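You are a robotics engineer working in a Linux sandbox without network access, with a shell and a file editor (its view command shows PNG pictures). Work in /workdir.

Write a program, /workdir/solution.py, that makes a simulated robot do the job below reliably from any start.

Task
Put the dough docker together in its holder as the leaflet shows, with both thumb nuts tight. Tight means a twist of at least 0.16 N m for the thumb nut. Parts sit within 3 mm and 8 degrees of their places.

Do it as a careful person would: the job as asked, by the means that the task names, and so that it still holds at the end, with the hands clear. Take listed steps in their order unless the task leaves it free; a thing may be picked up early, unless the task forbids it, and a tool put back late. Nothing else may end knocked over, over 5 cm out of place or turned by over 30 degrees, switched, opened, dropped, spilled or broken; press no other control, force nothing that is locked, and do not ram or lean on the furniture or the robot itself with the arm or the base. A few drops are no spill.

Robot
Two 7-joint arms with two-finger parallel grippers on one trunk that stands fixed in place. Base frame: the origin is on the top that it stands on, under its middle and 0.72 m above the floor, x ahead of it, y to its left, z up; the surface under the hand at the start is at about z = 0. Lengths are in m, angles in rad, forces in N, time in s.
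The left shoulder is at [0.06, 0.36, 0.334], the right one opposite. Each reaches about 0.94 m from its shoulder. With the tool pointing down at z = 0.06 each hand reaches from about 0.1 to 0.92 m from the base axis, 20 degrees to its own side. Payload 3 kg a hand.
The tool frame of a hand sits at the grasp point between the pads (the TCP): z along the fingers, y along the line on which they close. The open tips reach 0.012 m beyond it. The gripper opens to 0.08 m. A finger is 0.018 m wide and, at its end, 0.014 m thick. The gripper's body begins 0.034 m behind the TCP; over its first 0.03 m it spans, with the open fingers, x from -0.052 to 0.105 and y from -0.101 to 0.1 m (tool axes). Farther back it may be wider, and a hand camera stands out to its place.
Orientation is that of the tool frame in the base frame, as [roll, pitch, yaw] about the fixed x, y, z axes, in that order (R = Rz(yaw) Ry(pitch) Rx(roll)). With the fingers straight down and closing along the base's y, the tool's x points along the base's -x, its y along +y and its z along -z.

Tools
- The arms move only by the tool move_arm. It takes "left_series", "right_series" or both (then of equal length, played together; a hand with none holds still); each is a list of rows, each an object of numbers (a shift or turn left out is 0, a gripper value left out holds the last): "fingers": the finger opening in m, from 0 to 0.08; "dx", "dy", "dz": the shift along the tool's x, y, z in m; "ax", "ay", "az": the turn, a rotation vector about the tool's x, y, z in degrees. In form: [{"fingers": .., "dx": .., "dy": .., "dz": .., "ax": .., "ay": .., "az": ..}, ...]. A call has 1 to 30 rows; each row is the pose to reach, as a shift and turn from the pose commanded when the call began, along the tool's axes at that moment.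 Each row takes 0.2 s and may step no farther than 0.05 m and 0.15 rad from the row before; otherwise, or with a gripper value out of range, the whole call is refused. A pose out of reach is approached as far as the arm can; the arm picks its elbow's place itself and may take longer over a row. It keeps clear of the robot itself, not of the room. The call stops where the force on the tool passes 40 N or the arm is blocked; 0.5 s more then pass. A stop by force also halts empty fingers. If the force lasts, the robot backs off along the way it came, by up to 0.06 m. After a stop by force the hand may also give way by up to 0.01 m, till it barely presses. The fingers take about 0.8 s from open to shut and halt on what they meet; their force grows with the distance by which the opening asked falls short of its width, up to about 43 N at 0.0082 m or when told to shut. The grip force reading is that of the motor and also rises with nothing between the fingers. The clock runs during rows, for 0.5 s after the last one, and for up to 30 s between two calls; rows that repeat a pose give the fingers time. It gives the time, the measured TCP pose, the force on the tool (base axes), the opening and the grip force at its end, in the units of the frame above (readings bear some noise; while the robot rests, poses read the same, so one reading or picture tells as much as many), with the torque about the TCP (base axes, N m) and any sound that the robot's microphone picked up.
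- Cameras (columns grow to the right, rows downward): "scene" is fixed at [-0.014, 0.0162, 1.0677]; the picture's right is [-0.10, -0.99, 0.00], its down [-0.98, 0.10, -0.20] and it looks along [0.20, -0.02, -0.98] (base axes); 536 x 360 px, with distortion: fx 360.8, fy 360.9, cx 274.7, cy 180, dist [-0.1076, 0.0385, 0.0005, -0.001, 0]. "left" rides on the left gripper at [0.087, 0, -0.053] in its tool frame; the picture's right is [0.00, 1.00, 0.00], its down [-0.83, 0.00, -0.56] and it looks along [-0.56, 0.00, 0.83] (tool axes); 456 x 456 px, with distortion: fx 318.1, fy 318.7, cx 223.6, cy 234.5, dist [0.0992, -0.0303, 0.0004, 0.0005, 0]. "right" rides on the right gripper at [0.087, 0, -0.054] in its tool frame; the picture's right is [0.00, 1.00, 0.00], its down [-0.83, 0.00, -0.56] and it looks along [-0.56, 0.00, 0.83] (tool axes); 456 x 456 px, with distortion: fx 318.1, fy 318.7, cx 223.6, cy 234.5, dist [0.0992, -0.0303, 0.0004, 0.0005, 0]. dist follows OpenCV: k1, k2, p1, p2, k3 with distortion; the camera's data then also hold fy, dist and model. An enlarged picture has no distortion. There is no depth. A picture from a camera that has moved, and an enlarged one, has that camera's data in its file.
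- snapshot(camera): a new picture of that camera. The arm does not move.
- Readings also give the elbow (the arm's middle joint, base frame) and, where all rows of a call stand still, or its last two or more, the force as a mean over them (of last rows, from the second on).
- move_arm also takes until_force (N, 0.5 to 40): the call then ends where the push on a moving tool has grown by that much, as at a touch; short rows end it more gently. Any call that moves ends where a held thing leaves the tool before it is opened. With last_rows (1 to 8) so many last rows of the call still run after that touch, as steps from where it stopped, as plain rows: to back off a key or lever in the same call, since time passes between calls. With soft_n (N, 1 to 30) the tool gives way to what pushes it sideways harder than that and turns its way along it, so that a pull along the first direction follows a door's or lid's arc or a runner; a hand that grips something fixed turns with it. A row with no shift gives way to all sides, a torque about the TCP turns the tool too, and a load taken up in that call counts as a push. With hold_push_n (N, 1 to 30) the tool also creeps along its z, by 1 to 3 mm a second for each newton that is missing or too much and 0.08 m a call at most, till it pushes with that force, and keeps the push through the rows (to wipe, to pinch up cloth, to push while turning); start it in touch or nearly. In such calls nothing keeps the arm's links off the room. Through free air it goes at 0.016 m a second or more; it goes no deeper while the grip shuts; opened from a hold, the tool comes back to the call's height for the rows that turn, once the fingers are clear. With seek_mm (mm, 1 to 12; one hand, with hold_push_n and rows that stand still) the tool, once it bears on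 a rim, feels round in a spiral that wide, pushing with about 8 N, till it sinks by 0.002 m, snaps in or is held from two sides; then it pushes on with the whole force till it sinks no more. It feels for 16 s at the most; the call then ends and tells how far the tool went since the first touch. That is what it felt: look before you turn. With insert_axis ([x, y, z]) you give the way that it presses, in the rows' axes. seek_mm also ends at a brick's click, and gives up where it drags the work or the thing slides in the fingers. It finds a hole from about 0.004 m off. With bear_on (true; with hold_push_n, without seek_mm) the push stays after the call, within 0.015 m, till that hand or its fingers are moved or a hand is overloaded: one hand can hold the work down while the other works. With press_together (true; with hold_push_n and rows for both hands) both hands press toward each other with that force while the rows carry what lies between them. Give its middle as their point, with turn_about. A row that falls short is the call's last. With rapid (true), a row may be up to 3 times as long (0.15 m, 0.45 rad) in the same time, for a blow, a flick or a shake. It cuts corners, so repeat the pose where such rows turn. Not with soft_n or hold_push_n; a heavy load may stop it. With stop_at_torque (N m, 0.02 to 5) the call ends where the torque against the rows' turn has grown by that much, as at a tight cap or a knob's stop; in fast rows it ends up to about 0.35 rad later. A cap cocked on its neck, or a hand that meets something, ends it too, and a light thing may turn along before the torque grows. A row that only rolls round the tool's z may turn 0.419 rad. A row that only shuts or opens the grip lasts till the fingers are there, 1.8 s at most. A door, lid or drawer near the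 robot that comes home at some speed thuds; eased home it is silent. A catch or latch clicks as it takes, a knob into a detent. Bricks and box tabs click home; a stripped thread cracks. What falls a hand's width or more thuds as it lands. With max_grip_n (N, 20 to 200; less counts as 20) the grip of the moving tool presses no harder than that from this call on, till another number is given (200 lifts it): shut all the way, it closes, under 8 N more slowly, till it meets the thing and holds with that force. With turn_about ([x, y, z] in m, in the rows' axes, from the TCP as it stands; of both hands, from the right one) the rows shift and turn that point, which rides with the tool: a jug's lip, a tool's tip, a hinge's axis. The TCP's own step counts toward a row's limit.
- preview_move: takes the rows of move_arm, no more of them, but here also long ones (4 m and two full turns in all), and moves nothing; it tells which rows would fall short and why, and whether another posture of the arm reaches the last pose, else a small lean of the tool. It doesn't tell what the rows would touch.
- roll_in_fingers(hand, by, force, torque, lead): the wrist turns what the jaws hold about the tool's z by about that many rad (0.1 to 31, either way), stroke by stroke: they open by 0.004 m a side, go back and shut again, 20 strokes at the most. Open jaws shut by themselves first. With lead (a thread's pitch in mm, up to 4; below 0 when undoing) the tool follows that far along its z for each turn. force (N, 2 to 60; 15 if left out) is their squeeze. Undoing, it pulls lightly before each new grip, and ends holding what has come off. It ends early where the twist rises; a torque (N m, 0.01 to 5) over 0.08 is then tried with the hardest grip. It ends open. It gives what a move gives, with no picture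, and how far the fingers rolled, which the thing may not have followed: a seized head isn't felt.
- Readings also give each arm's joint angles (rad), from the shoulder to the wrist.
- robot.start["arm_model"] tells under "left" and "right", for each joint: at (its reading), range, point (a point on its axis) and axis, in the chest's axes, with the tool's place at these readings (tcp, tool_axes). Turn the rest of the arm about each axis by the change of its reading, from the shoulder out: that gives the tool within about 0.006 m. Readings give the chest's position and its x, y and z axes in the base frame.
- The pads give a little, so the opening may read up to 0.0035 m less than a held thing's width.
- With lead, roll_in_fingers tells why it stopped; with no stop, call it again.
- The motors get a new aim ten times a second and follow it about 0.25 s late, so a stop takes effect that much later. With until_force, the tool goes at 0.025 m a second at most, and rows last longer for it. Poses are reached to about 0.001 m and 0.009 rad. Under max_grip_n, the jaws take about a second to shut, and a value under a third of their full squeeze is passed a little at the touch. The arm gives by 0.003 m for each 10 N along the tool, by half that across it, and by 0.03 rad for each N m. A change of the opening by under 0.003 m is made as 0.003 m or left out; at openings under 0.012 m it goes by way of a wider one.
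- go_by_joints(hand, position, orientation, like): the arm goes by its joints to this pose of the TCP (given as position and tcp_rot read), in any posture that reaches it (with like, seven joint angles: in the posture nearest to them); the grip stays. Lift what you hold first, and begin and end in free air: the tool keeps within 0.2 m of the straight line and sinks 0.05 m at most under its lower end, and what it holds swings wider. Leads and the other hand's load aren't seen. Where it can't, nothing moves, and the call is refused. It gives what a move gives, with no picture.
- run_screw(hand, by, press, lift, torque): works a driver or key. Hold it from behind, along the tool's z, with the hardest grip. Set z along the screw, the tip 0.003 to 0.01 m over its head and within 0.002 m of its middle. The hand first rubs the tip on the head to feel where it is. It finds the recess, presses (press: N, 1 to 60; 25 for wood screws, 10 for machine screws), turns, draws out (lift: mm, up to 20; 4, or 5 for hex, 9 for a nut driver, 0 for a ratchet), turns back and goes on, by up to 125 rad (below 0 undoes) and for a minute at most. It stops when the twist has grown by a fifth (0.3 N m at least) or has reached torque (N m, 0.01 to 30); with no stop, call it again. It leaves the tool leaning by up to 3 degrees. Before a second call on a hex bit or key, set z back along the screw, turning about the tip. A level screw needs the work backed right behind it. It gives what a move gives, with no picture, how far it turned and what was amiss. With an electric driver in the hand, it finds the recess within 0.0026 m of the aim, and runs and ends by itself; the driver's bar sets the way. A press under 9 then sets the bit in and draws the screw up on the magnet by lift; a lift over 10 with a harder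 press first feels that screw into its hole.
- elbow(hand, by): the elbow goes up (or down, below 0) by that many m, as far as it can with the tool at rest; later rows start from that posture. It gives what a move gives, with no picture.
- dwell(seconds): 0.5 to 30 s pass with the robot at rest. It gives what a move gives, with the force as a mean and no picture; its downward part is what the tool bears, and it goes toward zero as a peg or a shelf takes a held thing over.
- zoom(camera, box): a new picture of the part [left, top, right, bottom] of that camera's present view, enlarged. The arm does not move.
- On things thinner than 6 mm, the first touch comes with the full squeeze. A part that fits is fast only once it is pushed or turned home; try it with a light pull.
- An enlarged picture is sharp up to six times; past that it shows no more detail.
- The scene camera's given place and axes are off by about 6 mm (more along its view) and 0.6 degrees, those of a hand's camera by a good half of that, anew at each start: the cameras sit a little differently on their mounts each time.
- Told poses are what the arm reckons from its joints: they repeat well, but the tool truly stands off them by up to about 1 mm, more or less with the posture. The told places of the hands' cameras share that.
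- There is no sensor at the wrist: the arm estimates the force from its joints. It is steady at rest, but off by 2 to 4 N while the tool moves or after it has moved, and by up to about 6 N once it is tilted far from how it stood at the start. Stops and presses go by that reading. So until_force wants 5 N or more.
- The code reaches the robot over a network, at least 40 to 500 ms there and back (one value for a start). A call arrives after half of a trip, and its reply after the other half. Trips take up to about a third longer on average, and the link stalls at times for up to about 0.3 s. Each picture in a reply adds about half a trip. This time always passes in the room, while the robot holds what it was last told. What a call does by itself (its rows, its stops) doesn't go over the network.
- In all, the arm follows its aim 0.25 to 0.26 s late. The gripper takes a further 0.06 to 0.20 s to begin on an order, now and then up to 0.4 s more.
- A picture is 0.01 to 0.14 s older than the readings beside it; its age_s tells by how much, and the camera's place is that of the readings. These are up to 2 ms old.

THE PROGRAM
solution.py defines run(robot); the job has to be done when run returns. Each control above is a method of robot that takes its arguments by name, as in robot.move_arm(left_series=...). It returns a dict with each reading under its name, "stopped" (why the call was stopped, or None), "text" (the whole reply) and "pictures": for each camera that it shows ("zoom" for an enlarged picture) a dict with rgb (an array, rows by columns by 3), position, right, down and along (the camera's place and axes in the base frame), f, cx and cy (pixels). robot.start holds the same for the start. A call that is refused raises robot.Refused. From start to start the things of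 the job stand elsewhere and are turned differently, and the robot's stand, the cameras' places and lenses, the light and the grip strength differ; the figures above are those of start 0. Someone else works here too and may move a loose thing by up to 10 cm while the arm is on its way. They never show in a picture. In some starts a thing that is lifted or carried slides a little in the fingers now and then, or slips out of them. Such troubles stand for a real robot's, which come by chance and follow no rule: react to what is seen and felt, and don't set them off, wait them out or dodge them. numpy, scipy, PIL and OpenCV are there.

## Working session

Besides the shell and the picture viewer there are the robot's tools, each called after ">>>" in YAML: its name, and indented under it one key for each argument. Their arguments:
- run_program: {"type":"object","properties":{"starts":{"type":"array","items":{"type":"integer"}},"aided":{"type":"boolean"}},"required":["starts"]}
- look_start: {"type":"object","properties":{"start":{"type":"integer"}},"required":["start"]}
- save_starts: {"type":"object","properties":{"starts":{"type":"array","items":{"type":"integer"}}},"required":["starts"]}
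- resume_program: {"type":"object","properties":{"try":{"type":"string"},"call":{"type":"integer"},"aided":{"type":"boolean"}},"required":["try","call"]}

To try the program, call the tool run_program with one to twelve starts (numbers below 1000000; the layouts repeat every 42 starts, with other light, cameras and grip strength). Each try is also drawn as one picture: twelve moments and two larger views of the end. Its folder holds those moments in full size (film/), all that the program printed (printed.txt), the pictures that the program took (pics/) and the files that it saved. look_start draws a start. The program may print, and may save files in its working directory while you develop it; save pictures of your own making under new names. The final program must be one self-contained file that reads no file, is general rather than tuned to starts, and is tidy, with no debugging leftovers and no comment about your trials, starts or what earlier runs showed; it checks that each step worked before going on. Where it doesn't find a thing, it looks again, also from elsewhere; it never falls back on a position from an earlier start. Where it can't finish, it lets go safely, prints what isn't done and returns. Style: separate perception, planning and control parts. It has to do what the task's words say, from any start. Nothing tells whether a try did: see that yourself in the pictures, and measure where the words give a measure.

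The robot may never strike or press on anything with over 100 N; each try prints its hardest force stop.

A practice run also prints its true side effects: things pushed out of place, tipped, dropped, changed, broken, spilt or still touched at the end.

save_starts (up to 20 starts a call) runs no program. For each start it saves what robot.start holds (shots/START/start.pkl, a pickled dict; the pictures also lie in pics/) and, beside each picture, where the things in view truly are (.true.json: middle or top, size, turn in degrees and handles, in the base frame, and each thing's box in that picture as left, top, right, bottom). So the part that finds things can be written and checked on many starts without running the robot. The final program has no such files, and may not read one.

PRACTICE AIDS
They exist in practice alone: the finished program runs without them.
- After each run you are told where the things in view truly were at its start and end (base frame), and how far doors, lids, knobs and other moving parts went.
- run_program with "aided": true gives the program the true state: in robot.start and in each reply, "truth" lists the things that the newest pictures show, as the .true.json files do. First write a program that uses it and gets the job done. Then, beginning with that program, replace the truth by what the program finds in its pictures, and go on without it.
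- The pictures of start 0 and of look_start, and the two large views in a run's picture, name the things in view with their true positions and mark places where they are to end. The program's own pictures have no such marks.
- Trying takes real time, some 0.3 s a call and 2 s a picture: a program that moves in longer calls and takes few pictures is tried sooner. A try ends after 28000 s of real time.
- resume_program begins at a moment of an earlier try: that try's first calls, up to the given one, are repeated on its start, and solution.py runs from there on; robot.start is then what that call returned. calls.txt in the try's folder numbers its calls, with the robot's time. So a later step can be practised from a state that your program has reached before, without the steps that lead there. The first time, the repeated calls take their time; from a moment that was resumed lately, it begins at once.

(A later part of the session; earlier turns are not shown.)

>>> run_program:
  starts: [66,67,68,69,70,71,72,73,74,75]
  aided: false

```text
start 66: the program ran to its end; ended at 1465 s after 876 calls; force stops 0; side effects: none; picture: runs/039_start66/film.png
truly, at the start (base frame, m): brass collar middle [0.172, -0.022, 0.005], turned -180.0 degrees; pin wheel middle [0.157, 0.061, 0.005], turned 75.0 degrees; red spacer middle [0.417, 0.103, 0.005], turned -64.0 degrees; pin wheel middle [0.267, 0.222, 0.005], turned -33.0 degrees; red spacer middle [0.354, 0.125, 0.005], turned 123.0 degrees; pin wheel middle [0.157, 0.196, 0.005], turned -81.0 degrees; red spacer middle [0.208, -0.112, 0.005], turned -53.0 degrees; red spacer middle [0.319, -0.336, 0.005], turned 107.0 degrees; pin wheel middle [0.486, 0.083, 0.005], turned 60.0 degrees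; red spacer middle [0.413, 0.039, 0.005], turned -85.0 degrees; pin wheel middle [0.497, 0.209, 0.005], turned 159.0 degrees; side plate middle [0.406, -0.154, 0.005], turned -131.0 degrees; thumb nut middle [0.27, -0.114, 0.008], turned -96.0 degrees; thumb nut middle [0.416, -0.252, 0.008], turned -143.0 degrees; docker leaflet middle [0.593, -0.331, 0.12], turned -84.0 degrees; oil cruet middle [0.425, 0.32, 0.063], turned -85.0 degrees
truly, at the end (base frame, m): brass collar middle [0.28, -0.031, 0.024], turned 157.0 degrees; pin wheel middle [0.28, -0.031, 0.032], turned -29.0 degrees; red spacer middle [0.28, -0.031, 0.079], turned -22.0 degrees; pin wheel middle [0.28, -0.031, 0.07], turned -31.0 degrees; red spacer middle [0.28, -0.031, 0.061], turned -130.0 degrees; pin wheel middle [0.28, -0.03, 0.089], turned 166.0 degrees; red spacer middle [0.28, -0.031, 0.042], turned -55.0 degrees; pin wheel middle [0.28, -0.031, 0.126], turned -44.0 degrees; red spacer middle [0.28, -0.031, 0.117], turned 23.0 degrees; pin wheel middle [0.281, -0.031, 0.051], turned 136.0 degrees; red spacer middle [0.281, -0.031, 0.098], turned 24.0 degrees; pin wheel middle [0.28, -0.031, 0.108], turned -119.0 degrees; brass collar middle [0.28, -0.031, 0.135], turned -100.0 degrees; side plate middle [0.306, -0.03, 0.148], turned -90.0 degrees; thumb nut middle [0.332, -0.03, 0.161], turned -71.0 degrees; thumb nut middle [0.28, -0.03, 0.161], turned -166.0 degrees
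truly, parts that move: left window handle turns from 0 (shut) to 90 (open) degrees: 0 at the start, 0 to 0 on the way, 0 at the end
the wheel slipped out of the right hand
the wheel slipped out of the right hand
the wheel slipped out of the left hand
A nut is tight with 0.23 N m.
A nut is tight with 0.20 N m.

start 67: the program ran to its end; ended at 974 s after 685 calls; force stops 0; side effects: none; picture: runs/039_start67/film.png
truly, at the start (base frame, m): brass collar middle [0.381, -0.198, 0.005], turned 73.0 degrees; pin wheel middle [0.607, 0.243, 0.005], turned -37.0 degrees; pin wheel middle [0.232, 0.28, 0.005], turned 21.0 degrees; pin wheel middle [0.372, 0.188, 0.005], turned 155.0 degrees; red spacer middle [0.2, -0.014, 0.005], turned -82.0 degrees; pin wheel middle [0.361, 0.331, 0.005], turned -152.0 degrees; red spacer middle [0.432, -0.022, 0.005], turned 89.0 degrees; pin wheel middle [0.542, 0.061, 0.005], turned 165.0 degrees; red spacer middle [0.468, 0.16, 0.005], turned -176.0 degrees; pin wheel middle [0.143, 0.141, 0.005], turned 29.0 degrees; brass collar middle [0.209, -0.216, 0.005], turned 51.0 degrees; side plate middle [0.298, -0.137, 0.005], turned -174.0 degrees; thumb nut middle [0.263, -0.056, 0.008], turned -68.0 degrees; thumb nut middle [0.23, -0.123, 0.008], turned 148.0 degrees; left window handle middle [0.779, -0.408, 0.607], turned to 0.0 degrees (shut 0.0, open 90.0); docker leaflet middle [0.574, -0.247, 0.12], turned -97.0 degrees
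truly, at the end (base frame, m): pin wheel middle [0.279, 0.071, 0.126], turned -45.0 degrees; pin wheel middle [0.279, 0.07, 0.07], turned -120.0 degrees; pin wheel middle [0.279, 0.071, 0.032], turned 30.0 degrees; pin wheel middle [0.279, 0.071, 0.108], turned 119.0 degrees; pin wheel middle [0.279, 0.071, 0.089], turned -135.0 degrees; red spacer middle [0.279, 0.071, 0.098], turned -97.0 degrees; pin wheel middle [0.279, 0.07, 0.051], turned 15.0 degrees; brass collar middle [0.279, 0.071, 0.135], turned 51.0 degrees; side plate middle [0.305, 0.07, 0.148], turned -90.0 degrees; thumb nut middle [0.331, 0.07, 0.161], turned -36.0 degrees; thumb nut middle [0.279, 0.07, 0.161], turned 123.0 degrees; docker frame middle [0.373, 0.07, 0.086], turned -90.0 degrees; chilli jar middle [0.255, 0.42, 0.043], turned -92.0 degrees; garlic jar middle [0.34, 0.42, 0.043], turned -88.0 degrees; oil cruet middle [0.425, 0.42, 0.063], turned -85.0 degrees
truly, parts that move: left window handle turns from 0 (shut) to 90 (open) degrees: 0 at the start, 0 to 0 on the way, 0 at the end
A nut is tight with 0.25 N m.
A nut is tight with 0.23 N m.

start 68: the program ran to its end; ended at 1119 s after 739 calls; force stops 0; side effects: none; picture: runs/039_start68/film.png
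truly, at the start (base frame, m): brass collar middle [0.422, 0.056, 0.005], turned -51.0 degrees; pin wheel middle [0.142, -0.138, 0.005], turned 174.0 degrees; red spacer middle [0.208, -0.087, 0.005], turned 57.0 degrees; pin wheel middle [0.186, 0.103, 0.005], turned -112.0 degrees; red spacer middle [0.55, -0.033, 0.005], turned -81.0 degrees; pin wheel middle [0.249, -0.15, 0.005], turned -180.0 degrees; red spacer middle [0.457, -0.101, 0.005], turned 21.0 degrees; pin wheel middle [0.285, 0.219, 0.005], turned -2.0 degrees; red spacer middle [0.281, -0.305, 0.005], turned 14.0 degrees; pin wheel middle [0.575, 0.056, 0.005], turned 114.0 degrees; red spacer middle [0.414, -0.112, 0.005], turned 102.0 degrees; pin wheel middle [0.47, 0.181, 0.005], turned -144.0 degrees; brass collar middle [0.328, 0.13, 0.005], turned -55.0 degrees; side plate middle [0.192, -0.249, 0.005], turned 79.0 degrees; thumb nut middle [0.335, -0.296, 0.008], turned -135.0 degrees; thumb nut middle [0.33, -0.122, 0.008], turned 64.0 degrees
truly, at the end (base frame, m): brass collar middle [0.28, -0.029, 0.024], turned 65.0 degrees; pin wheel middle [0.281, -0.029, 0.07], turned 179.0 degrees; red spacer middle [0.28, -0.029, 0.042], turned 60.0 degrees; pin wheel middle [0.281, -0.029, 0.051], turned -106.0 degrees; red spacer middle [0.281, -0.03, 0.117], turned -114.0 degrees; pin wheel middle [0.28, -0.029, 0.032], turned 150.0 degrees; red spacer middle [0.28, -0.03, 0.079], turned 67.0 degrees; pin wheel middle [0.28, -0.029, 0.089], turned -75.0 degrees; red spacer middle [0.28, -0.03, 0.098], turned 14.0 degrees; pin wheel middle [0.281, -0.03, 0.126], turned 104.0 degrees; red spacer middle [0.281, -0.03, 0.061], turned -17.0 degrees; pin wheel middle [0.281, -0.03, 0.108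], turned -121.0 degrees; brass collar middle [0.281, -0.03, 0.135], turned -24.0 degrees; side plate middle [0.307, -0.029, 0.148], turned 89.0 degrees; thumb nut middle [0.281, -0.029, 0.161], turned -163.0 degrees; thumb nut middle [0.333, -0.03, 0.161], turned -52.0 degrees
the spacer slipped out of the left hand
the plate slipped out of the left hand
A nut is tight with 0.26 N m.
A nut is tight with 0.17 N m.

start 69: the program ran to its end; ended at 1266 s after 813 calls; force stops 0; side effects: none; picture: runs/039_start69/film.png
truly, at the start (base frame, m): brass collar middle [0.264, -0.148, 0.005], turned 178.0 degrees; pin wheel middle [0.136, 0.216, 0.005], turned 162.0 degrees; red spacer middle [0.118, -0.232, 0.005], turned -19.0 degrees; pin wheel middle [0.156, 0.12, 0.005], turned 159.0 degrees; red spacer middle [0.18, -0.251, 0.005], turned -147.0 degrees; pin wheel middle [0.39, -0.26, 0.005], turned -140.0 degrees; red spacer middle [0.363, -0.373, 0.005], turned -158.0 degrees; pin wheel middle [0.378, 0.171, 0.005], turned 142.0 degrees; red spacer middle [0.169, -0.143, 0.005], turned -32.0 degrees; pin wheel middle [0.493, 0.229, 0.005], turned 140.0 degrees; red spacer middle [0.388, -0.112, 0.005], turned 108.0 degrees; pin wheel middle [0.526, 0.038, 0.005], turned 95.0 degrees; brass collar middle [0.414, -0.156, 0.005], turned -75.0 degrees; side plate middle [0.276, -0.224, 0.005], turned 178.0 degrees; thumb nut middle [0.366, 0.098, 0.008], turned 6.0 degrees; thumb nut middle [0.471, -0.196, 0.008], turned 131.0 degrees
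truly, at the end (base frame, m): pin wheel middle [0.281, -0.03, 0.089], turned -105.0 degrees; pin wheel middle [0.28, -0.029, 0.032], turned 179.0 degrees; pin wheel middle [0.281, -0.03, 0.126], turned 45.0 degrees; pin wheel middle [0.28, -0.03, 0.051], turned 167.0 degrees; pin wheel middle [0.281, -0.03, 0.108], turned -60.0 degrees; pin wheel middle [0.281, -0.03, 0.07], turned -180.0 degrees; brass collar middle [0.281, -0.03, 0.135], turned -114.0 degrees; side plate middle [0.306, -0.029, 0.148], turned -91.0 degrees; thumb nut middle [0.333, -0.03, 0.161], turned 35.0 degrees; thumb nut middle [0.281, -0.029, 0.161], turned 104.0 degrees; docker frame middle [0.374, -0.03, 0.086], turned -90.0 degrees; chilli jar middle [0.255, 0.32, 0.043], turned -92.0 degrees; garlic jar middle [0.34, 0.32, 0.043], turned -88.0 degrees; oil cruet middle [0.425, 0.32, 0.063], turned -85.0 degrees; docker leaflet middle [0.609, -0.27, 0.12], turned -90.0 degrees
the wheel slipped out of the left hand
the wheel slipped out of the right hand
the wheel slipped out of the left hand
the wheel slipped out of the right hand
A nut is tight with 0.31 N m.
A nut is tight with 0.23 N m.

start 70: the program ran to its end; ended at 1110 s after 700 calls; force stops 0; side effects: none; picture: runs/039_start70/film.png
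truly, at the start (base frame, m): brass collar middle [0.304, -0.271, 0.005], turned 148.0 degrees; pin wheel middle [0.487, 0.203, 0.005], turned 157.0 degrees; red spacer middle [0.177, -0.144, 0.005], turned -137.0 degrees; pin wheel middle [0.17, 0.25, 0.005], turned -53.0 degrees; red spacer middle [0.192, -0.047, 0.005], turned -58.0 degrees; pin wheel middle [0.286, 0.115, 0.005], turned 150.0 degrees; red spacer middle [0.358, -0.153, 0.005], turned 18.0 degrees; pin wheel middle [0.333, 0.218, 0.005], turned -88.0 degrees; red spacer middle [0.444, -0.146, 0.005], turned 170.0 degrees; pin wheel middle [0.546, 0.009, 0.005], turned -34.0 degrees; red spacer middle [0.206, 0.102, 0.005], turned 44.0 degrees; pin wheel middle [0.127, 0.066, 0.005], turned 160.0 degrees; brass collar middle [0.418, -0.261, 0.005], turned -168.0 degrees; side plate middle [0.264, -0.184, 0.005], turned 41.0 degrees; thumb nut middle [0.256, 0.046, 0.008], turned 178.0 degrees; thumb nut middle [0.367, -0.287, 0.008], turned -136.0 degrees
truly, at the end (base frame, m): pin wheel middle [0.28, -0.031, 0.126], turned 165.0 degrees; pin wheel middle [0.28, -0.03, 0.089], turned 76.0 degrees; brass collar middle [0.28, -0.03, 0.135], turned -157.0 degrees; side plate middle [0.305, -0.03, 0.148], turned 89.0 degrees; thumb nut middle [0.332, -0.03, 0.161], turned 78.0 degrees; thumb nut middle [0.28, -0.03, 0.161], turned -161.0 degrees; docker frame middle [0.374, -0.03, 0.086], turned -90.0 degrees
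A nut is tight with 0.23 N m.
A nut is tight with 0.33 N m.

start 71: the program ran to its end; ended at 1108 s after 764 calls; force stops 0; side effects: none; picture: runs/039_start71/film.png
truly, at the start (base frame, m): pin wheel middle [0.183, 0.207, 0.005], turned -66.0 degrees; red spacer middle [0.521, 0.024, 0.005], turned 92.0 degrees; pin wheel middle [0.279, 0.21, 0.005], turned 102.0 degrees; red spacer middle [0.255, -0.022, 0.005], turned 133.0 degrees; pin wheel middle [0.17, -0.019, 0.005], turned 159.0 degrees; red spacer middle [0.401, -0.063, 0.005], turned 71.0 degrees; pin wheel middle [0.334, 0.327, 0.005], turned 172.0 degrees; red spacer middle [0.244, -0.113, 0.005], turned -173.0 degrees; pin wheel middle [0.5, 0.244, 0.005], turned 88.0 degrees; red spacer middle [0.443, -0.218, 0.005], turned 125.0 degrees; pin wheel middle [0.453, 0.332, 0.005], turned 64.0 degrees; brass collar middle [0.354, -0.05, 0.005], turned -55.0 degrees; side plate middle [0.398, -0.125, 0.005], turned -108.0 degrees; thumb nut middle [0.291, -0.104, 0.008], turned -15.0 degrees; thumb nut middle [0.461, -0.039, 0.008], turned -40.0 degrees; docker leaflet middle [0.606, -0.238, 0.12], turned -94.0 degrees
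truly, at the end (base frame, m): brass collar middle [0.281, 0.071, 0.135], turned 57.0 degrees; pin wheel middle [0.281, 0.071, 0.07], turned -180.0 degrees; red spacer middle [0.281, 0.071, 0.098], turned 92.0 degrees; pin wheel middle [0.28, 0.071, 0.032], turned 30.0 degrees; pin wheel middle [0.28, 0.071, 0.051], turned 136.0 degrees; pin wheel middle [0.281, 0.071, 0.089], turned 76.0 degrees; pin wheel middle [0.281, 0.071, 0.108], turned 58.0 degrees; red spacer middle [0.28, 0.071, 0.117], turned 123.0 degrees; pin wheel middle [0.28, 0.071, 0.126], turned -76.0 degrees; side plate middle [0.306, 0.071, 0.148], turned -91.0 degrees; thumb nut middle [0.333, 0.07, 0.161], turned -44.0 degrees; thumb nut middle [0.281, 0.071, 0.161], turned 159.0 degrees; docker frame middle [0.374, 0.07, 0.086], turned -90.0 degrees; chilli jar middle [0.255, 0.42, 0.043], turned -92.0 degrees; garlic jar middle [0.34, 0.42, 0.043], turned -88.0 degrees; oil cruet middle [0.425, 0.42, 0.063], turned -85.0 degrees
A nut is tight with 0.25 N m.
A nut is tight with 0.25 N m.

start 72: the program ran to its end; ended at 1163 s after 729 calls; force stops 0; side effects: none; picture: runs/039_start72/film.png
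truly, at the start (base frame, m): brass collar middle [0.352, -0.253, 0.005], turned -89.0 degrees; pin wheel middle [0.125, -0.003, 0.005], turned -148.0 degrees; red spacer middle [0.281, -0.123, 0.005], turned 130.0 degrees; pin wheel middle [0.245, 0.134, 0.005], turned 154.0 degrees; red spacer middle [0.157, 0.204, 0.005], turned -167.0 degrees; pin wheel middle [0.087, -0.118, 0.005], turned -149.0 degrees; red spacer middle [0.445, -0.306, 0.005], turned -155.0 degrees; pin wheel middle [0.394, 0.151, 0.005], turned 39.0 degrees; red spacer middle [0.206, -0.109, 0.005], turned -178.0 degrees; pin wheel middle [0.522, 0.076, 0.005], turned 65.0 degrees; red spacer middle [0.257, -0.19, 0.005], turned 151.0 degrees; pin wheel middle [0.584, 0.187, 0.005], turned -15.0 degrees; brass collar middle [0.488, 0.158, 0.005], turned -96.0 degrees; side plate middle [0.436, -0.104, 0.005], turned 127.0 degrees; thumb nut middle [0.295, -0.331, 0.008], turned 10.0 degrees; thumb nut middle [0.35, -0.154, 0.008], turned -26.0 degrees
truly, at the end (base frame, m): pin wheel middle [0.281, -0.03, 0.032], turned 149.0 degrees; pin wheel middle [0.281, -0.029, 0.051], turned 74.0 degrees; pin wheel middle [0.281, -0.029, 0.07], turned 179.0 degrees; pin wheel middle [0.28, -0.03, 0.089], turned 44.0 degrees; pin wheel middle [0.281, -0.03, 0.108], turned 150.0 degrees; pin wheel middle [0.281, -0.03, 0.126], turned -15.0 degrees; brass collar middle [0.281, -0.03, 0.135], turned -97.0 degrees; side plate middle [0.307, -0.03, 0.148], turned 89.0 degrees; thumb nut middle [0.281, -0.029, 0.161], turned -15.0 degrees; thumb nut middle [0.333, -0.03, 0.161], turned 8.0 degrees; docker frame middle [0.374, -0.03, 0.086], turned -91.0 degrees; chilli jar middle [0.255, 0.32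, 0.043], turned -92.0 degrees; oil cruet middle [0.425, 0.32, 0.063], turned -85.0 degrees; docker leaflet middle [0.618, -0.258, 0.12], turned -88.0 degrees
A nut is tight with 0.26 N m.
A nut is tight with 0.28 N m.

start 73: the program ran to its end; ended at 1060 s after 724 calls; force stops 0; side effects: none; picture: runs/039_start73/film.png
truly, at the start (base frame, m): brass collar middle [0.421, -0.13, 0.005], turned -21.0 degrees; pin wheel middle [0.254, 0.099, 0.005], turned -114.0 degrees; red spacer middle [0.197, -0.239, 0.005], turned 107.0 degrees; pin wheel middle [0.256, 0.239, 0.005], turned -87.0 degrees; red spacer middle [0.465, -0.175, 0.005], turned -79.0 degrees; pin wheel middle [0.355, 0.217, 0.005], turned -58.0 degrees; red spacer middle [0.251, -0.137, 0.005], turned 144.0 degrees; red spacer middle [0.388, -0.28, 0.005], turned 41.0 degrees; pin wheel middle [0.498, 0.107, 0.005], turned -7.0 degrees; red spacer middle [0.197, -0.084, 0.005], turned 33.0 degrees; pin wheel middle [0.463, 0.237, 0.005], turned 8.0 degrees; brass collar middle [0.364, 0.125, 0.005], turned -170.0 degrees; side plate middle [0.362, -0.141, 0.005], turned 9.0 degrees; thumb nut middle [0.145, -0.166, 0.008], turned -104.0 degrees; thumb nut middle [0.246, -0.184, 0.008], turned -176.0 degrees; docker leaflet middle [0.615, -0.323, 0.12], turned -86.0 degrees
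truly, at the end (base frame, m): pin wheel middle [0.279, -0.03, 0.032], turned -150.0 degrees; red spacer middle [0.279, -0.029, 0.079], turned -123.0 degrees; pin wheel middle [0.279, -0.029, 0.089], turned 45.0 degrees; pin wheel middle [0.279, -0.029, 0.051], turned -136.0 degrees; pin wheel middle [0.279, -0.029, 0.108], turned 57.0 degrees; red spacer middle [0.279, -0.029, 0.117], turned 39.0 degrees; pin wheel middle [0.279, -0.03, 0.07], turned -31.0 degrees; pin wheel middle [0.28, -0.029, 0.126], turned -137.0 degrees; brass collar middle [0.28, -0.029, 0.135], turned -169.0 degrees; side plate middle [0.305, -0.029, 0.148], turned -91.0 degrees; thumb nut middle [0.279, -0.029, 0.161], turned -145.0 degrees; thumb nut middle [0.331, -0.03, 0.161], turned 161.0 degrees; docker frame middle [0.373, -0.03, 0.086], turned -90.0 degrees; chilli jar middle [0.255, 0.32, 0.043], turned -92.0 degrees; garlic jar middle [0.34, 0.32, 0.043], turned -88.0 degrees; oil cruet middle [0.425, 0.32, 0.063], turned -85.0 degrees
A nut is tight with 0.24 N m.
A nut is tight with 0.30 N m.

start 74: the program ran to its end; ended at 1091 s after 727 calls; force stops 0; side effects: none; picture: runs/039_start74/film.png
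truly, at the start (base frame, m): brass collar middle [0.241, -0.209, 0.005], turned 170.0 degrees; pin wheel middle [0.324, 0.03, 0.005], turned -126.0 degrees; red spacer middle [0.113, -0.177, 0.005], turned -51.0 degrees; pin wheel middle [0.295, 0.129, 0.005], turned -145.0 degrees; red spacer middle [0.361, -0.359, 0.005], turned 63.0 degrees; pin wheel middle [0.145, 0.051, 0.005], turned -130.0 degrees; red spacer middle [0.234, -0.068, 0.005], turned -148.0 degrees; pin wheel middle [0.565, -0.08, 0.005], turned 55.0 degrees; red spacer middle [0.291, -0.048, 0.005], turned -1.0 degrees; pin wheel middle [0.36, -0.061, 0.005], turned -87.0 degrees; red spacer middle [0.437, -0.383, 0.005], turned -131.0 degrees; pin wheel middle [0.647, 0.022, 0.005], turned 109.0 degrees; brass collar middle [0.41, 0.012, 0.005], turned -41.0 degrees; side plate middle [0.333, -0.266, 0.005], turned 78.0 degrees; thumb nut middle [0.426, -0.251, 0.008], turned -92.0 degrees; thumb nut middle [0.482, -0.208, 0.008], turned 24.0 degrees
truly, at the end (base frame, m): pin wheel middle [0.279, -0.13, 0.051], turned -138.0 degrees; pin wheel middle [0.279, -0.129, 0.089], turned 134.0 degrees; pin wheel middle [0.279, -0.129, 0.07], turned -90.0 degrees; pin wheel middle [0.279, -0.129, 0.108], turned 147.0 degrees; pin wheel middle [0.279, -0.13, 0.032], turned 29.0 degrees; pin wheel middle [0.279, -0.129, 0.126], turned 164.0 degrees; brass collar middle [0.279, -0.129, 0.135], turned -11.0 degrees; side plate middle [0.306, -0.13, 0.148], turned 90.0 degrees; thumb nut middle [0.331, -0.13, 0.161], turned 119.0 degrees; thumb nut middle [0.279, -0.129, 0.161], turned 16.0 degrees; docker frame middle [0.373, -0.13, 0.086], turned -91.0 degrees
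the collar slipped out of the left hand
the wheel slipped out of the left hand
the wheel slipped out of the left hand
the plate slipped out of the left hand
A nut is tight with 0.23 N m.
A nut is tight with 0.29 N m.

start 75: the program ran to its end; ended at 1418 s after 795 calls; force stops 0; side effects: none; picture: runs/039_start75/film.png
truly, at the start (base frame, m): brass collar middle [0.265, -0.364, 0.005], turned 63.0 degrees; pin wheel middle [0.138, -0.133, 0.005], turned 13.0 degrees; red spacer middle [0.42, -0.29, 0.005], turned 76.0 degrees; pin wheel middle [0.18, 0.181, 0.005], turned 160.0 degrees; red spacer middle [0.464, -0.171, 0.005], turned -78.0 degrees; pin wheel middle [0.303, 0.122, 0.005], turned -93.0 degrees; red spacer middle [0.408, -0.109, 0.005], turned 21.0 degrees; pin wheel middle [0.389, 0.147, 0.005], turned -62.0 degrees; red spacer middle [0.138, -0.003, 0.005], turned 124.0 degrees; pin wheel middle [0.552, 0.067, 0.005], turned -143.0 degrees; red spacer middle [0.153, 0.074, 0.005], turned 170.0 degrees; pin wheel middle [0.512, 0.18, 0.005], turned 129.0 degrees; brass collar middle [0.357, -0.156, 0.005], turned 65.0 degrees; side plate middle [0.275, -0.121, 0.005], turned -78.0 degrees; thumb nut middle [0.181, -0.202, 0.008], turned -75.0 degrees; thumb nut middle [0.295, -0.227, 0.008], turned -120.0 degrees
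truly, at the end (base frame, m): brass collar middle [0.28, -0.029, 0.135], turned 65.0 degrees; pin wheel middle [0.28, -0.03, 0.108], turned -90.0 degrees; pin wheel middle [0.28, -0.029, 0.126], turned 134.0 degrees; side plate middle [0.306, -0.029, 0.148], turned -90.0 degrees; thumb nut middle [0.28, -0.029, 0.161], turned -15.0 degrees; thumb nut middle [0.332, -0.03, 0.161], turned -150.0 degrees; docker frame middle [0.373, -0.03, 0.086], turned -90.0 degrees; garlic jar middle [0.34, 0.32, 0.043], turned -88.0 degrees; oil cruet middle [0.425, 0.32, 0.063], turned -85.0 degrees
A nut is tight with 0.23 N m.
A nut is tight with 0.23 N m.
```

View /workdir/runs/039_start70/film.png

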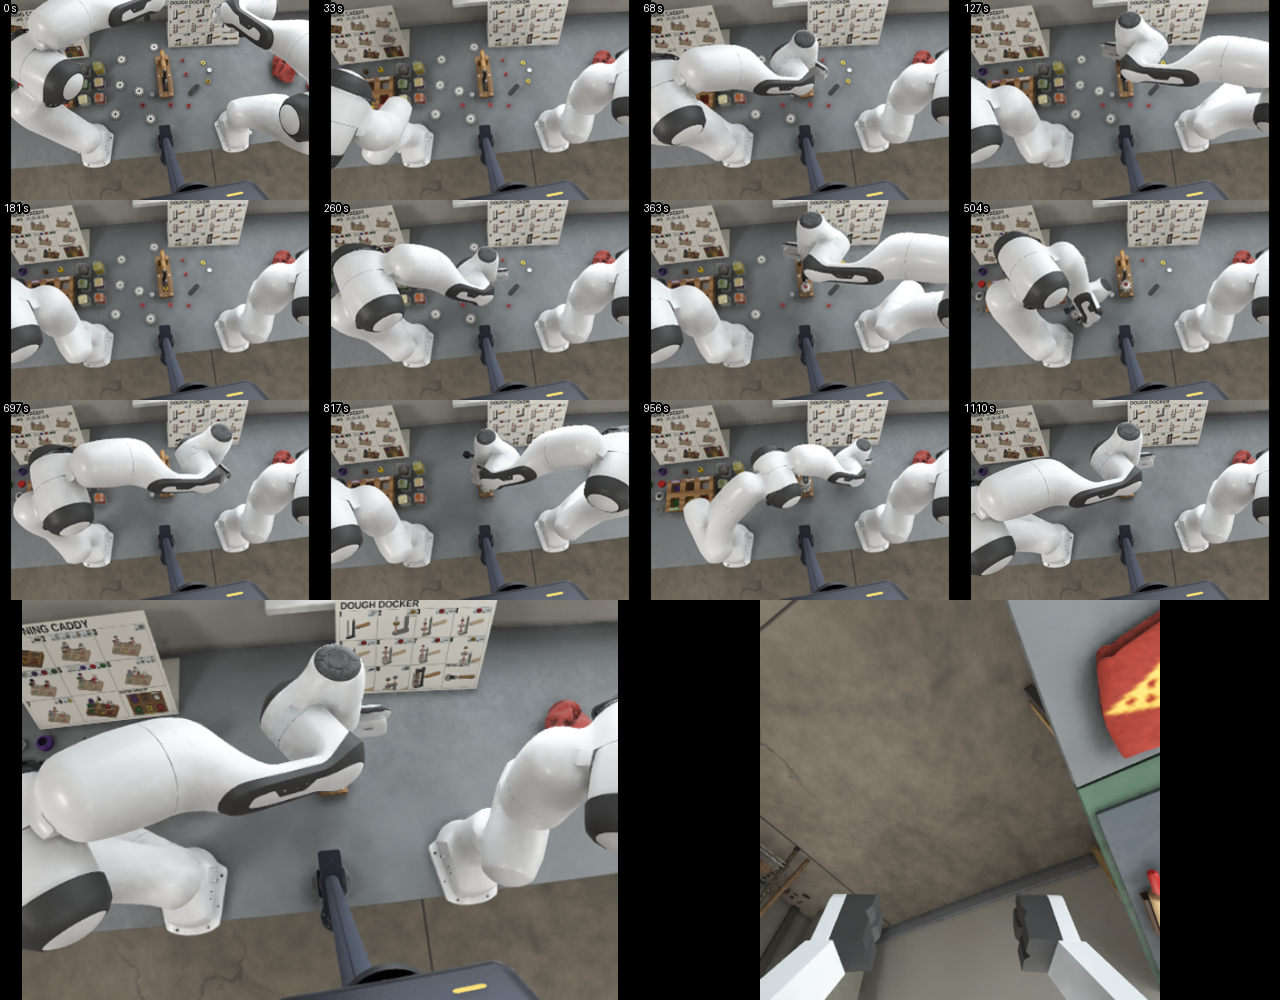

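View /workdir/runs/039_start75/film.png

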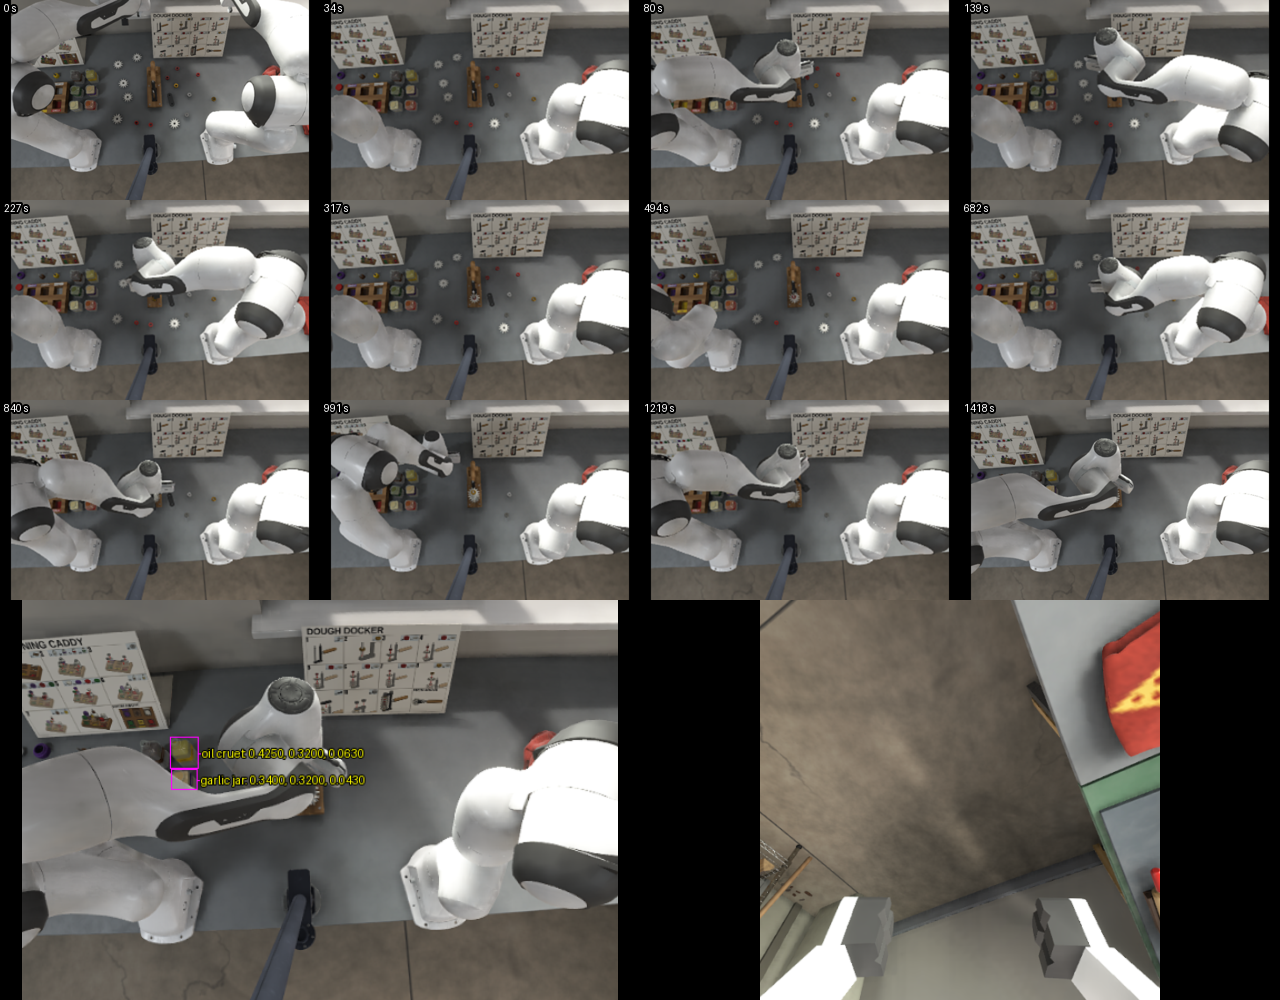

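```bash
cd /workdir; ls runs/039_start68 runs/039_start68/film; ls runs/039_start68/pics | tail -3; tail -30 runs/039_start68/calls.txt | cut -c1-260
```

```text
runs/039_start68:
calls.txt
film
film.png
pics
printed.txt
solution.py

runs/039_start68/film:
00_0s.png
01_34s.png
02_69s.png
03_126s.png
04_181s.png
05_257s.png
06_399s.png
07_557s.png
08_730s.png
09_856s.png
10_1002s.png
11_1119s.png
772_zoom.png
784_zoom.json
784_zoom.png
710 1086.9 s zoom
711 1088.1 s move_arm
712 1089.2 s move_arm
713 1090.3 s move_arm
714 1091.4 s move_arm
715 1092.7 s move_arm
716 1092.9 s zoom
717 1094.0 s move_arm
718 1095.3 s move_arm
719 1096.5 s move_arm
720 1097.6 s move_arm
721 1098.7 s move_arm
722 1099.8 s move_arm
723 1100.9 s move_arm
724 1102.0 s move_arm
725 1103.1 s move_arm
726 1104.2 s move_arm
727 1105.4 s move_arm
728 1105.6 s zoom
729 1106.7 s move_arm
730 1108.0 s move_arm
731 1109.1 s move_arm
732 1110.2 s move_arm
733 1111.3 s move_arm
734 1112.4 s move_arm
735 1113.5 s move_arm
736 1114.7 s move_arm
737 1115.8 s move_arm
738 1117.3 s move_arm
739 1119.1 s move_arm
```

```bash
cd /workdir; for s in 70 75; do ls runs/039_start$s/pics/*.png | wc -l; ls runs/039_start$s/pics/*.png | tail -12 | xargs -n1 basename | tr '\n' ' '; echo; done; python3 - <<'E'
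import glob,cv2,numpy as np
rows=[]
for s in (70,75):
    fs=sorted(glob.glob('/workdir/runs/039_start%d/pics/*.png'%s))[-18:]
    ims=[cv2.resize(cv2.imread(f),(210,210)) for f in fs]
    for im,f in zip(ims,fs): cv2.putText(im,f.split('/')[-1][:3],(3,14),0,0.5,(0,255,0),1)
    rows+= [np.hstack(ims[i:i+6]) for i in (0,6,12)]
cv2.imwrite('/tmp/a.png',np.vstack(rows))
E
```

```text
170
647_zoom.png 649_zoom.png 656_zoom.png 658_zoom.png 664_zoom.png 670_zoom.png 677_zoom.png 683_zoom.png 689_zoom.png 709_zoom.png 730_zoom.png 748_zoom.png 
181
756_zoom.png 763_zoom.png 769_zoom.png 775_zoom.png 781_zoom.png 787_zoom.png 793_zoom.png 807_zoom.png 818_zoom.png 827_zoom.png 836_zoom.png 846_zoom.png 
```

View /tmp/a.png

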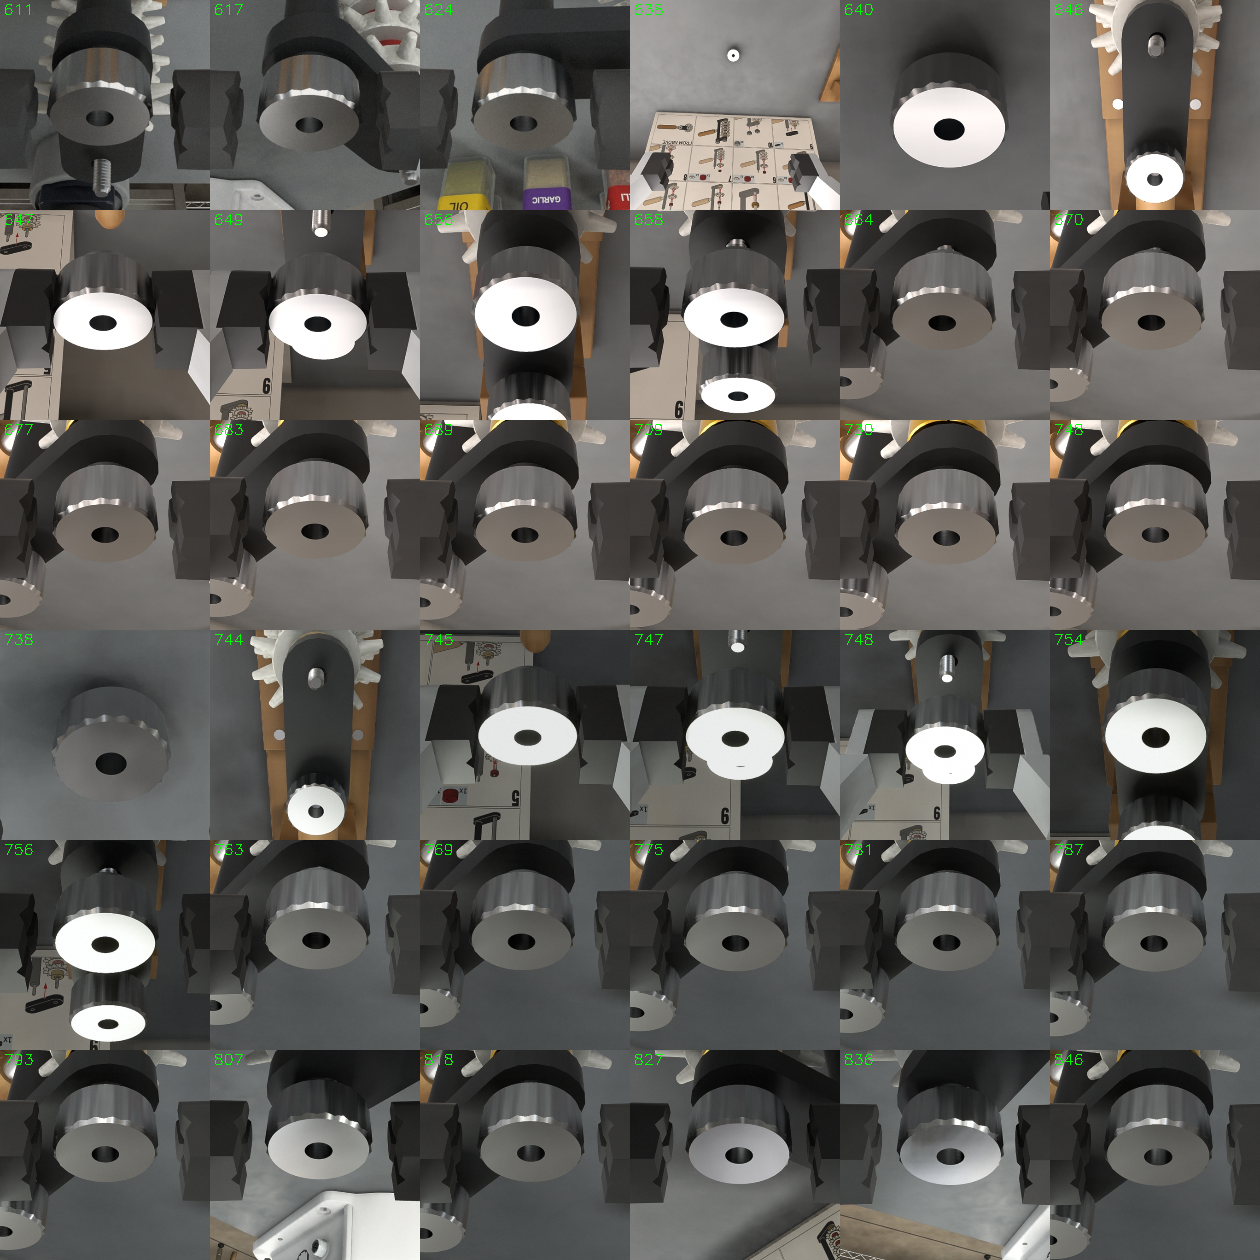

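```bash
cd /workdir; grep -n -A12 "^def can_hover" src/e_plan.py; grep -n -A32 "^def plan_swing" src/e_plan.py; grep -n -A16 "^def plan_arc" src/e_plan.py; grep -n -A16 "^def plan_legs" src/e_plan.py; cat t22.py | head -30; ls shots | wc -l
```

```text
281:def can_hover(model, room, pose):
282-    """Whether the arm reaches a pose high over the top with room to spare."""
283-    angles, margin = model.solve([pose])
284-    return margin[0] > 0.05 and min(room.around([pose], HAND_BODY)[0], room.around_arm(model, angles)[0]) > 0.02
285-
286-
287-def tips_at(point, yaw, tilt, height, aside=0.0, ahead=0.0):
288-    """The tool pose whose fingertips have a point this far aside and ahead, and their lowest edge at this height."""
289-    R = pointing_down(yaw, tilt)
290-    rise = height + FINGER_TIP * np.cos(tilt) + 0.009 * abs(np.sin(tilt))
291-    return Pose(point - R @ (-ahead, aside, 0.008), R).at_height(rise)
292-
293-
520:def plan_swing(model, room, here, angles, there, like):
521-    """The ends of a swing and the posture at its far end; ends near the wall are drawn back until there is room."""
522-    swings = []
523-    for back in (0.0, 0.04, 0.08, 0.12, 0.17):
524-        start, stop = (pose.shifted(np.clip(pose.t[0] - 0.38, 0, back) * np.array([-1, 0, 0.25]))
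525-                       for pose in (here, there))
526-        postures = model.solve([start, stop], np.array([angles, like]))[0] if back else (angles, like)
527-        swings.append((room.around_swing(model, *postures), start, stop, postures[1]))
528-        if swings[-1][0] > 0.025:
529-            break
530-    return max(swings, key=lambda swing: swing[0])[1:]
531-
532-
533-def plan_rests(kind, side, model, room, tilt, taker):
534-    """Open places where a hand with this tilt can put down what it holds for the arm `taker`, the best first."""
535-    spots = lattice((0.15, 0.47), (-0.36, 0.36), (0.005,), 0.02)
536-    reach = {"wheel": 0.029, "plate": 0.05}.get(kind, 0.013)
537-    costs = (2 * shortfall(room.distance(spots) - reach, 0.04) + 3 * shortfall(room.distance(spots + 0.05 * UP), 0.12)
538-             + 0.3 * np.abs(spots[:, 1])
539-             + 20 * np.maximum(0, 0.35 - np.linalg.norm((spots - taker.points[0])[:, :2], axis=1)))
540-    rests = []
541-    for i in [i for i in np.argsort(costs) if room.distance(spots[i]) > reach + 0.008][:60:2]:
542-        poses = [tips_at(spots[i], yaw, tilt, 0.003) for yaw in np.arange(6) * np.pi / 3]
543-        for rest in rate_reaches(side, model, room, poses, WIDTHS[kind] + SPARE_OPENING, 0.0):
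544-            rest.cost += costs[i]
545-            rests.append(rest)
546-    return sorted(rests, key=lambda rest: rest.cost)
547-
548-
549-def plan_nudge(wheel, seat, side, model, room):
550-    """Tool poses that bring a corner of the closed fingertips between two pins and turn the wheel to its seat."""
551-    error = wrap(wheel.yaw - seat.yaw, Wheel.PITCH)
552-
497:def plan_arc(model, pose, angles):
498-    """Poses from this one out to the front of the robot, and the posture at the last.
499-
500-    Near the trunk the arm turns about its shoulder alone, lest the hand cut across the trunk.
501-    """
502-    shoulder, axis = model.points[0], model.axes[0]
503-    out = pose.t - shoulder
504-    inward = np.arctan2(out[1], out[0]) * axis[2]
505-    turns = np.linspace(0, 1.0 - inward, 5) if inward > 1.3 else [0.0]
506-    return [pose.turned(angle * axis, shoulder) for angle in turns], angles + turns[-1] * np.eye(7)[0]
507-
508-
509-def plan_legs(model, angles, like):
510-    """Poses and postures, high and drawn in, that split a wide swing into legs which the joints can turn evenly."""
511-    count = int(abs(like[0] - angles[0]) / 1.2) + 1
512-    postures, legs = np.linspace(angles, like, count + 1), []
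513-    for posture, t, R in list(zip(postures, *model.forward(postures)[:2]))[1:-1]:
509:def plan_legs(model, angles, like):
510-    """Poses and postures, high and drawn in, that split a wide swing into legs which the joints can turn evenly."""
511-    count = int(abs(like[0] - angles[0]) / 1.2) + 1
512-    postures, legs = np.linspace(angles, like, count + 1), []
513-    for posture, t, R in list(zip(postures, *model.forward(postures)[:2]))[1:-1]:
514-        out = (t - model.points[0]) * (1, 1, 0)
515-        pose = Pose(model.points[0] + 0.44 * out / np.linalg.norm(out), R).at_height(max(t[2], TRAVEL_HEIGHT + 0.03))
516-        legs.append((pose, model.solve([pose], posture)[0][0]))
517-    return legs
518-
519-
520-def plan_swing(model, room, here, angles, there, like):
521-    """The ends of a swing and the posture at its far end; ends near the wall are drawn back until there is room."""
522-    swings = []
523-    for back in (0.0, 0.04, 0.08, 0.12, 0.17):
524-        start, stop = (pose.shifted(np.clip(pose.t[0] - 0.38, 0, back) * np.array([-1, 0, 0.25]))
525-                       for pose in (here, there))
from t20 import *
b,F=prep('032_start4',4); b.stack_depth=0.05
for kind in sys.argv[1:]:
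  p=Part(kind,Pose(),1.0); b.parts=[p]
  for ang in (0,30,60,90):
    out=[]
    for D in ((0.1,0.104,0.108,0.112,0.116,0.12) if kind!='wheel' else (0.115,0.12,0.13,0.14)):
        p.pose=upright([0.06+D*np.cos(ang*DEG),-0.36+D*np.sin(ang*DEG),p.shape.height*MM]); r=F.best_way(p)
        out.append('--' if r[0] is None else ('G' if r[1] is None else 'R' if r[1][2]<0 else 'D' if r[0].closes else 'P')+'%.1f'%r[0].cost+('' if r[1] is None else '/%d'%(1e3*np.linalg.norm(r[1]))))
    print(kind,ang,out,flush=True)
46
```

```bash
cd /workdir; cat t20.py | head -30; ls shots | tr '\n' ' '; ls runs/*/bench.pkl | wc -l
```

```text
from t6 import *
import time
def rs(g): return g and (g.side,np.round(g.pose.t*1e3).tolist(),round(heading(g.pose)/DEG),round(tilt_of(g.pose)/DEG),g.opening,round(float(g.cost),1))
def prep(run,s):
    b=rebuild(run,s)
    d=pickle.load(open('runs/%s/bench.pkl'%run,'rb')); b.frame=Pose(d['frame'][1].T@np.zeros(3)+d['frame'][0],d['frame'][1])
    for side, model in b.models.items():
        margin = margin_at_studs(model, Pose(b.frame.t, pointing_down(0))); b.strain[side] = shortfall(margin, 0.2) if margin > 0 else 2.0
    b.active='left'; return b,Fetcher(b)
if __name__=='__main__':
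    b,F=prep('032_start4',4); b.stack_depth=0.05
    p=[p for p in b.parts if p.kind=='spacer' and p.pose.t[0]<0.13][0]
    b.parts=[p]+[q for q in b.parts if q.kind in('nut','plate')]
    for xy in ((0.1233,-0.2649),(0.1335,-0.2798),(0.06+0.104*0.6,-0.36+0.104*0.8),(0.06+0.106,-0.36),(0.06,-0.36+0.108),(0.06,0.36-0.108)):
        p.pose=upright([*xy,0.01]); t=time.time(); r=F.best_way(p); print(p.kind,p.pose.t.round(3),rs(r[0]),r[1],'%.1f'%(time.time()-t),flush=True)
    b,F=prep('032_start8',8); b.stack_depth=0.04
    w=[p for p in b.parts if p.kind=='wheel'][0]; w.pose=upright([0.4425,-0.0988,0.009],21.8*DEG)
    b.parts=[w]+[q for q in b.parts if q.kind in('nut','plate') or (q.kind=='collar' and q.pose.t[0]>0.4)]
    for i in range(3):
        t=time.time(); r=F.best_way(w); print(w.kind,w.pose.t.round(3),rs(r[0]),r[1],'%.1f'%(time.time()-t),flush=True)
        if r[1] is None: break
        w.pose=w.pose.shifted(r[1]*(1,1,0))
0 1 10 11 12 13 14 15 16 17 18 19 2 20 21 22 23 24 25 26 27 28 29 3 30 31 32 33 34 35 36 37 38 39 4 40 41 42 43 44 45 5 6 7 8 9 96
```

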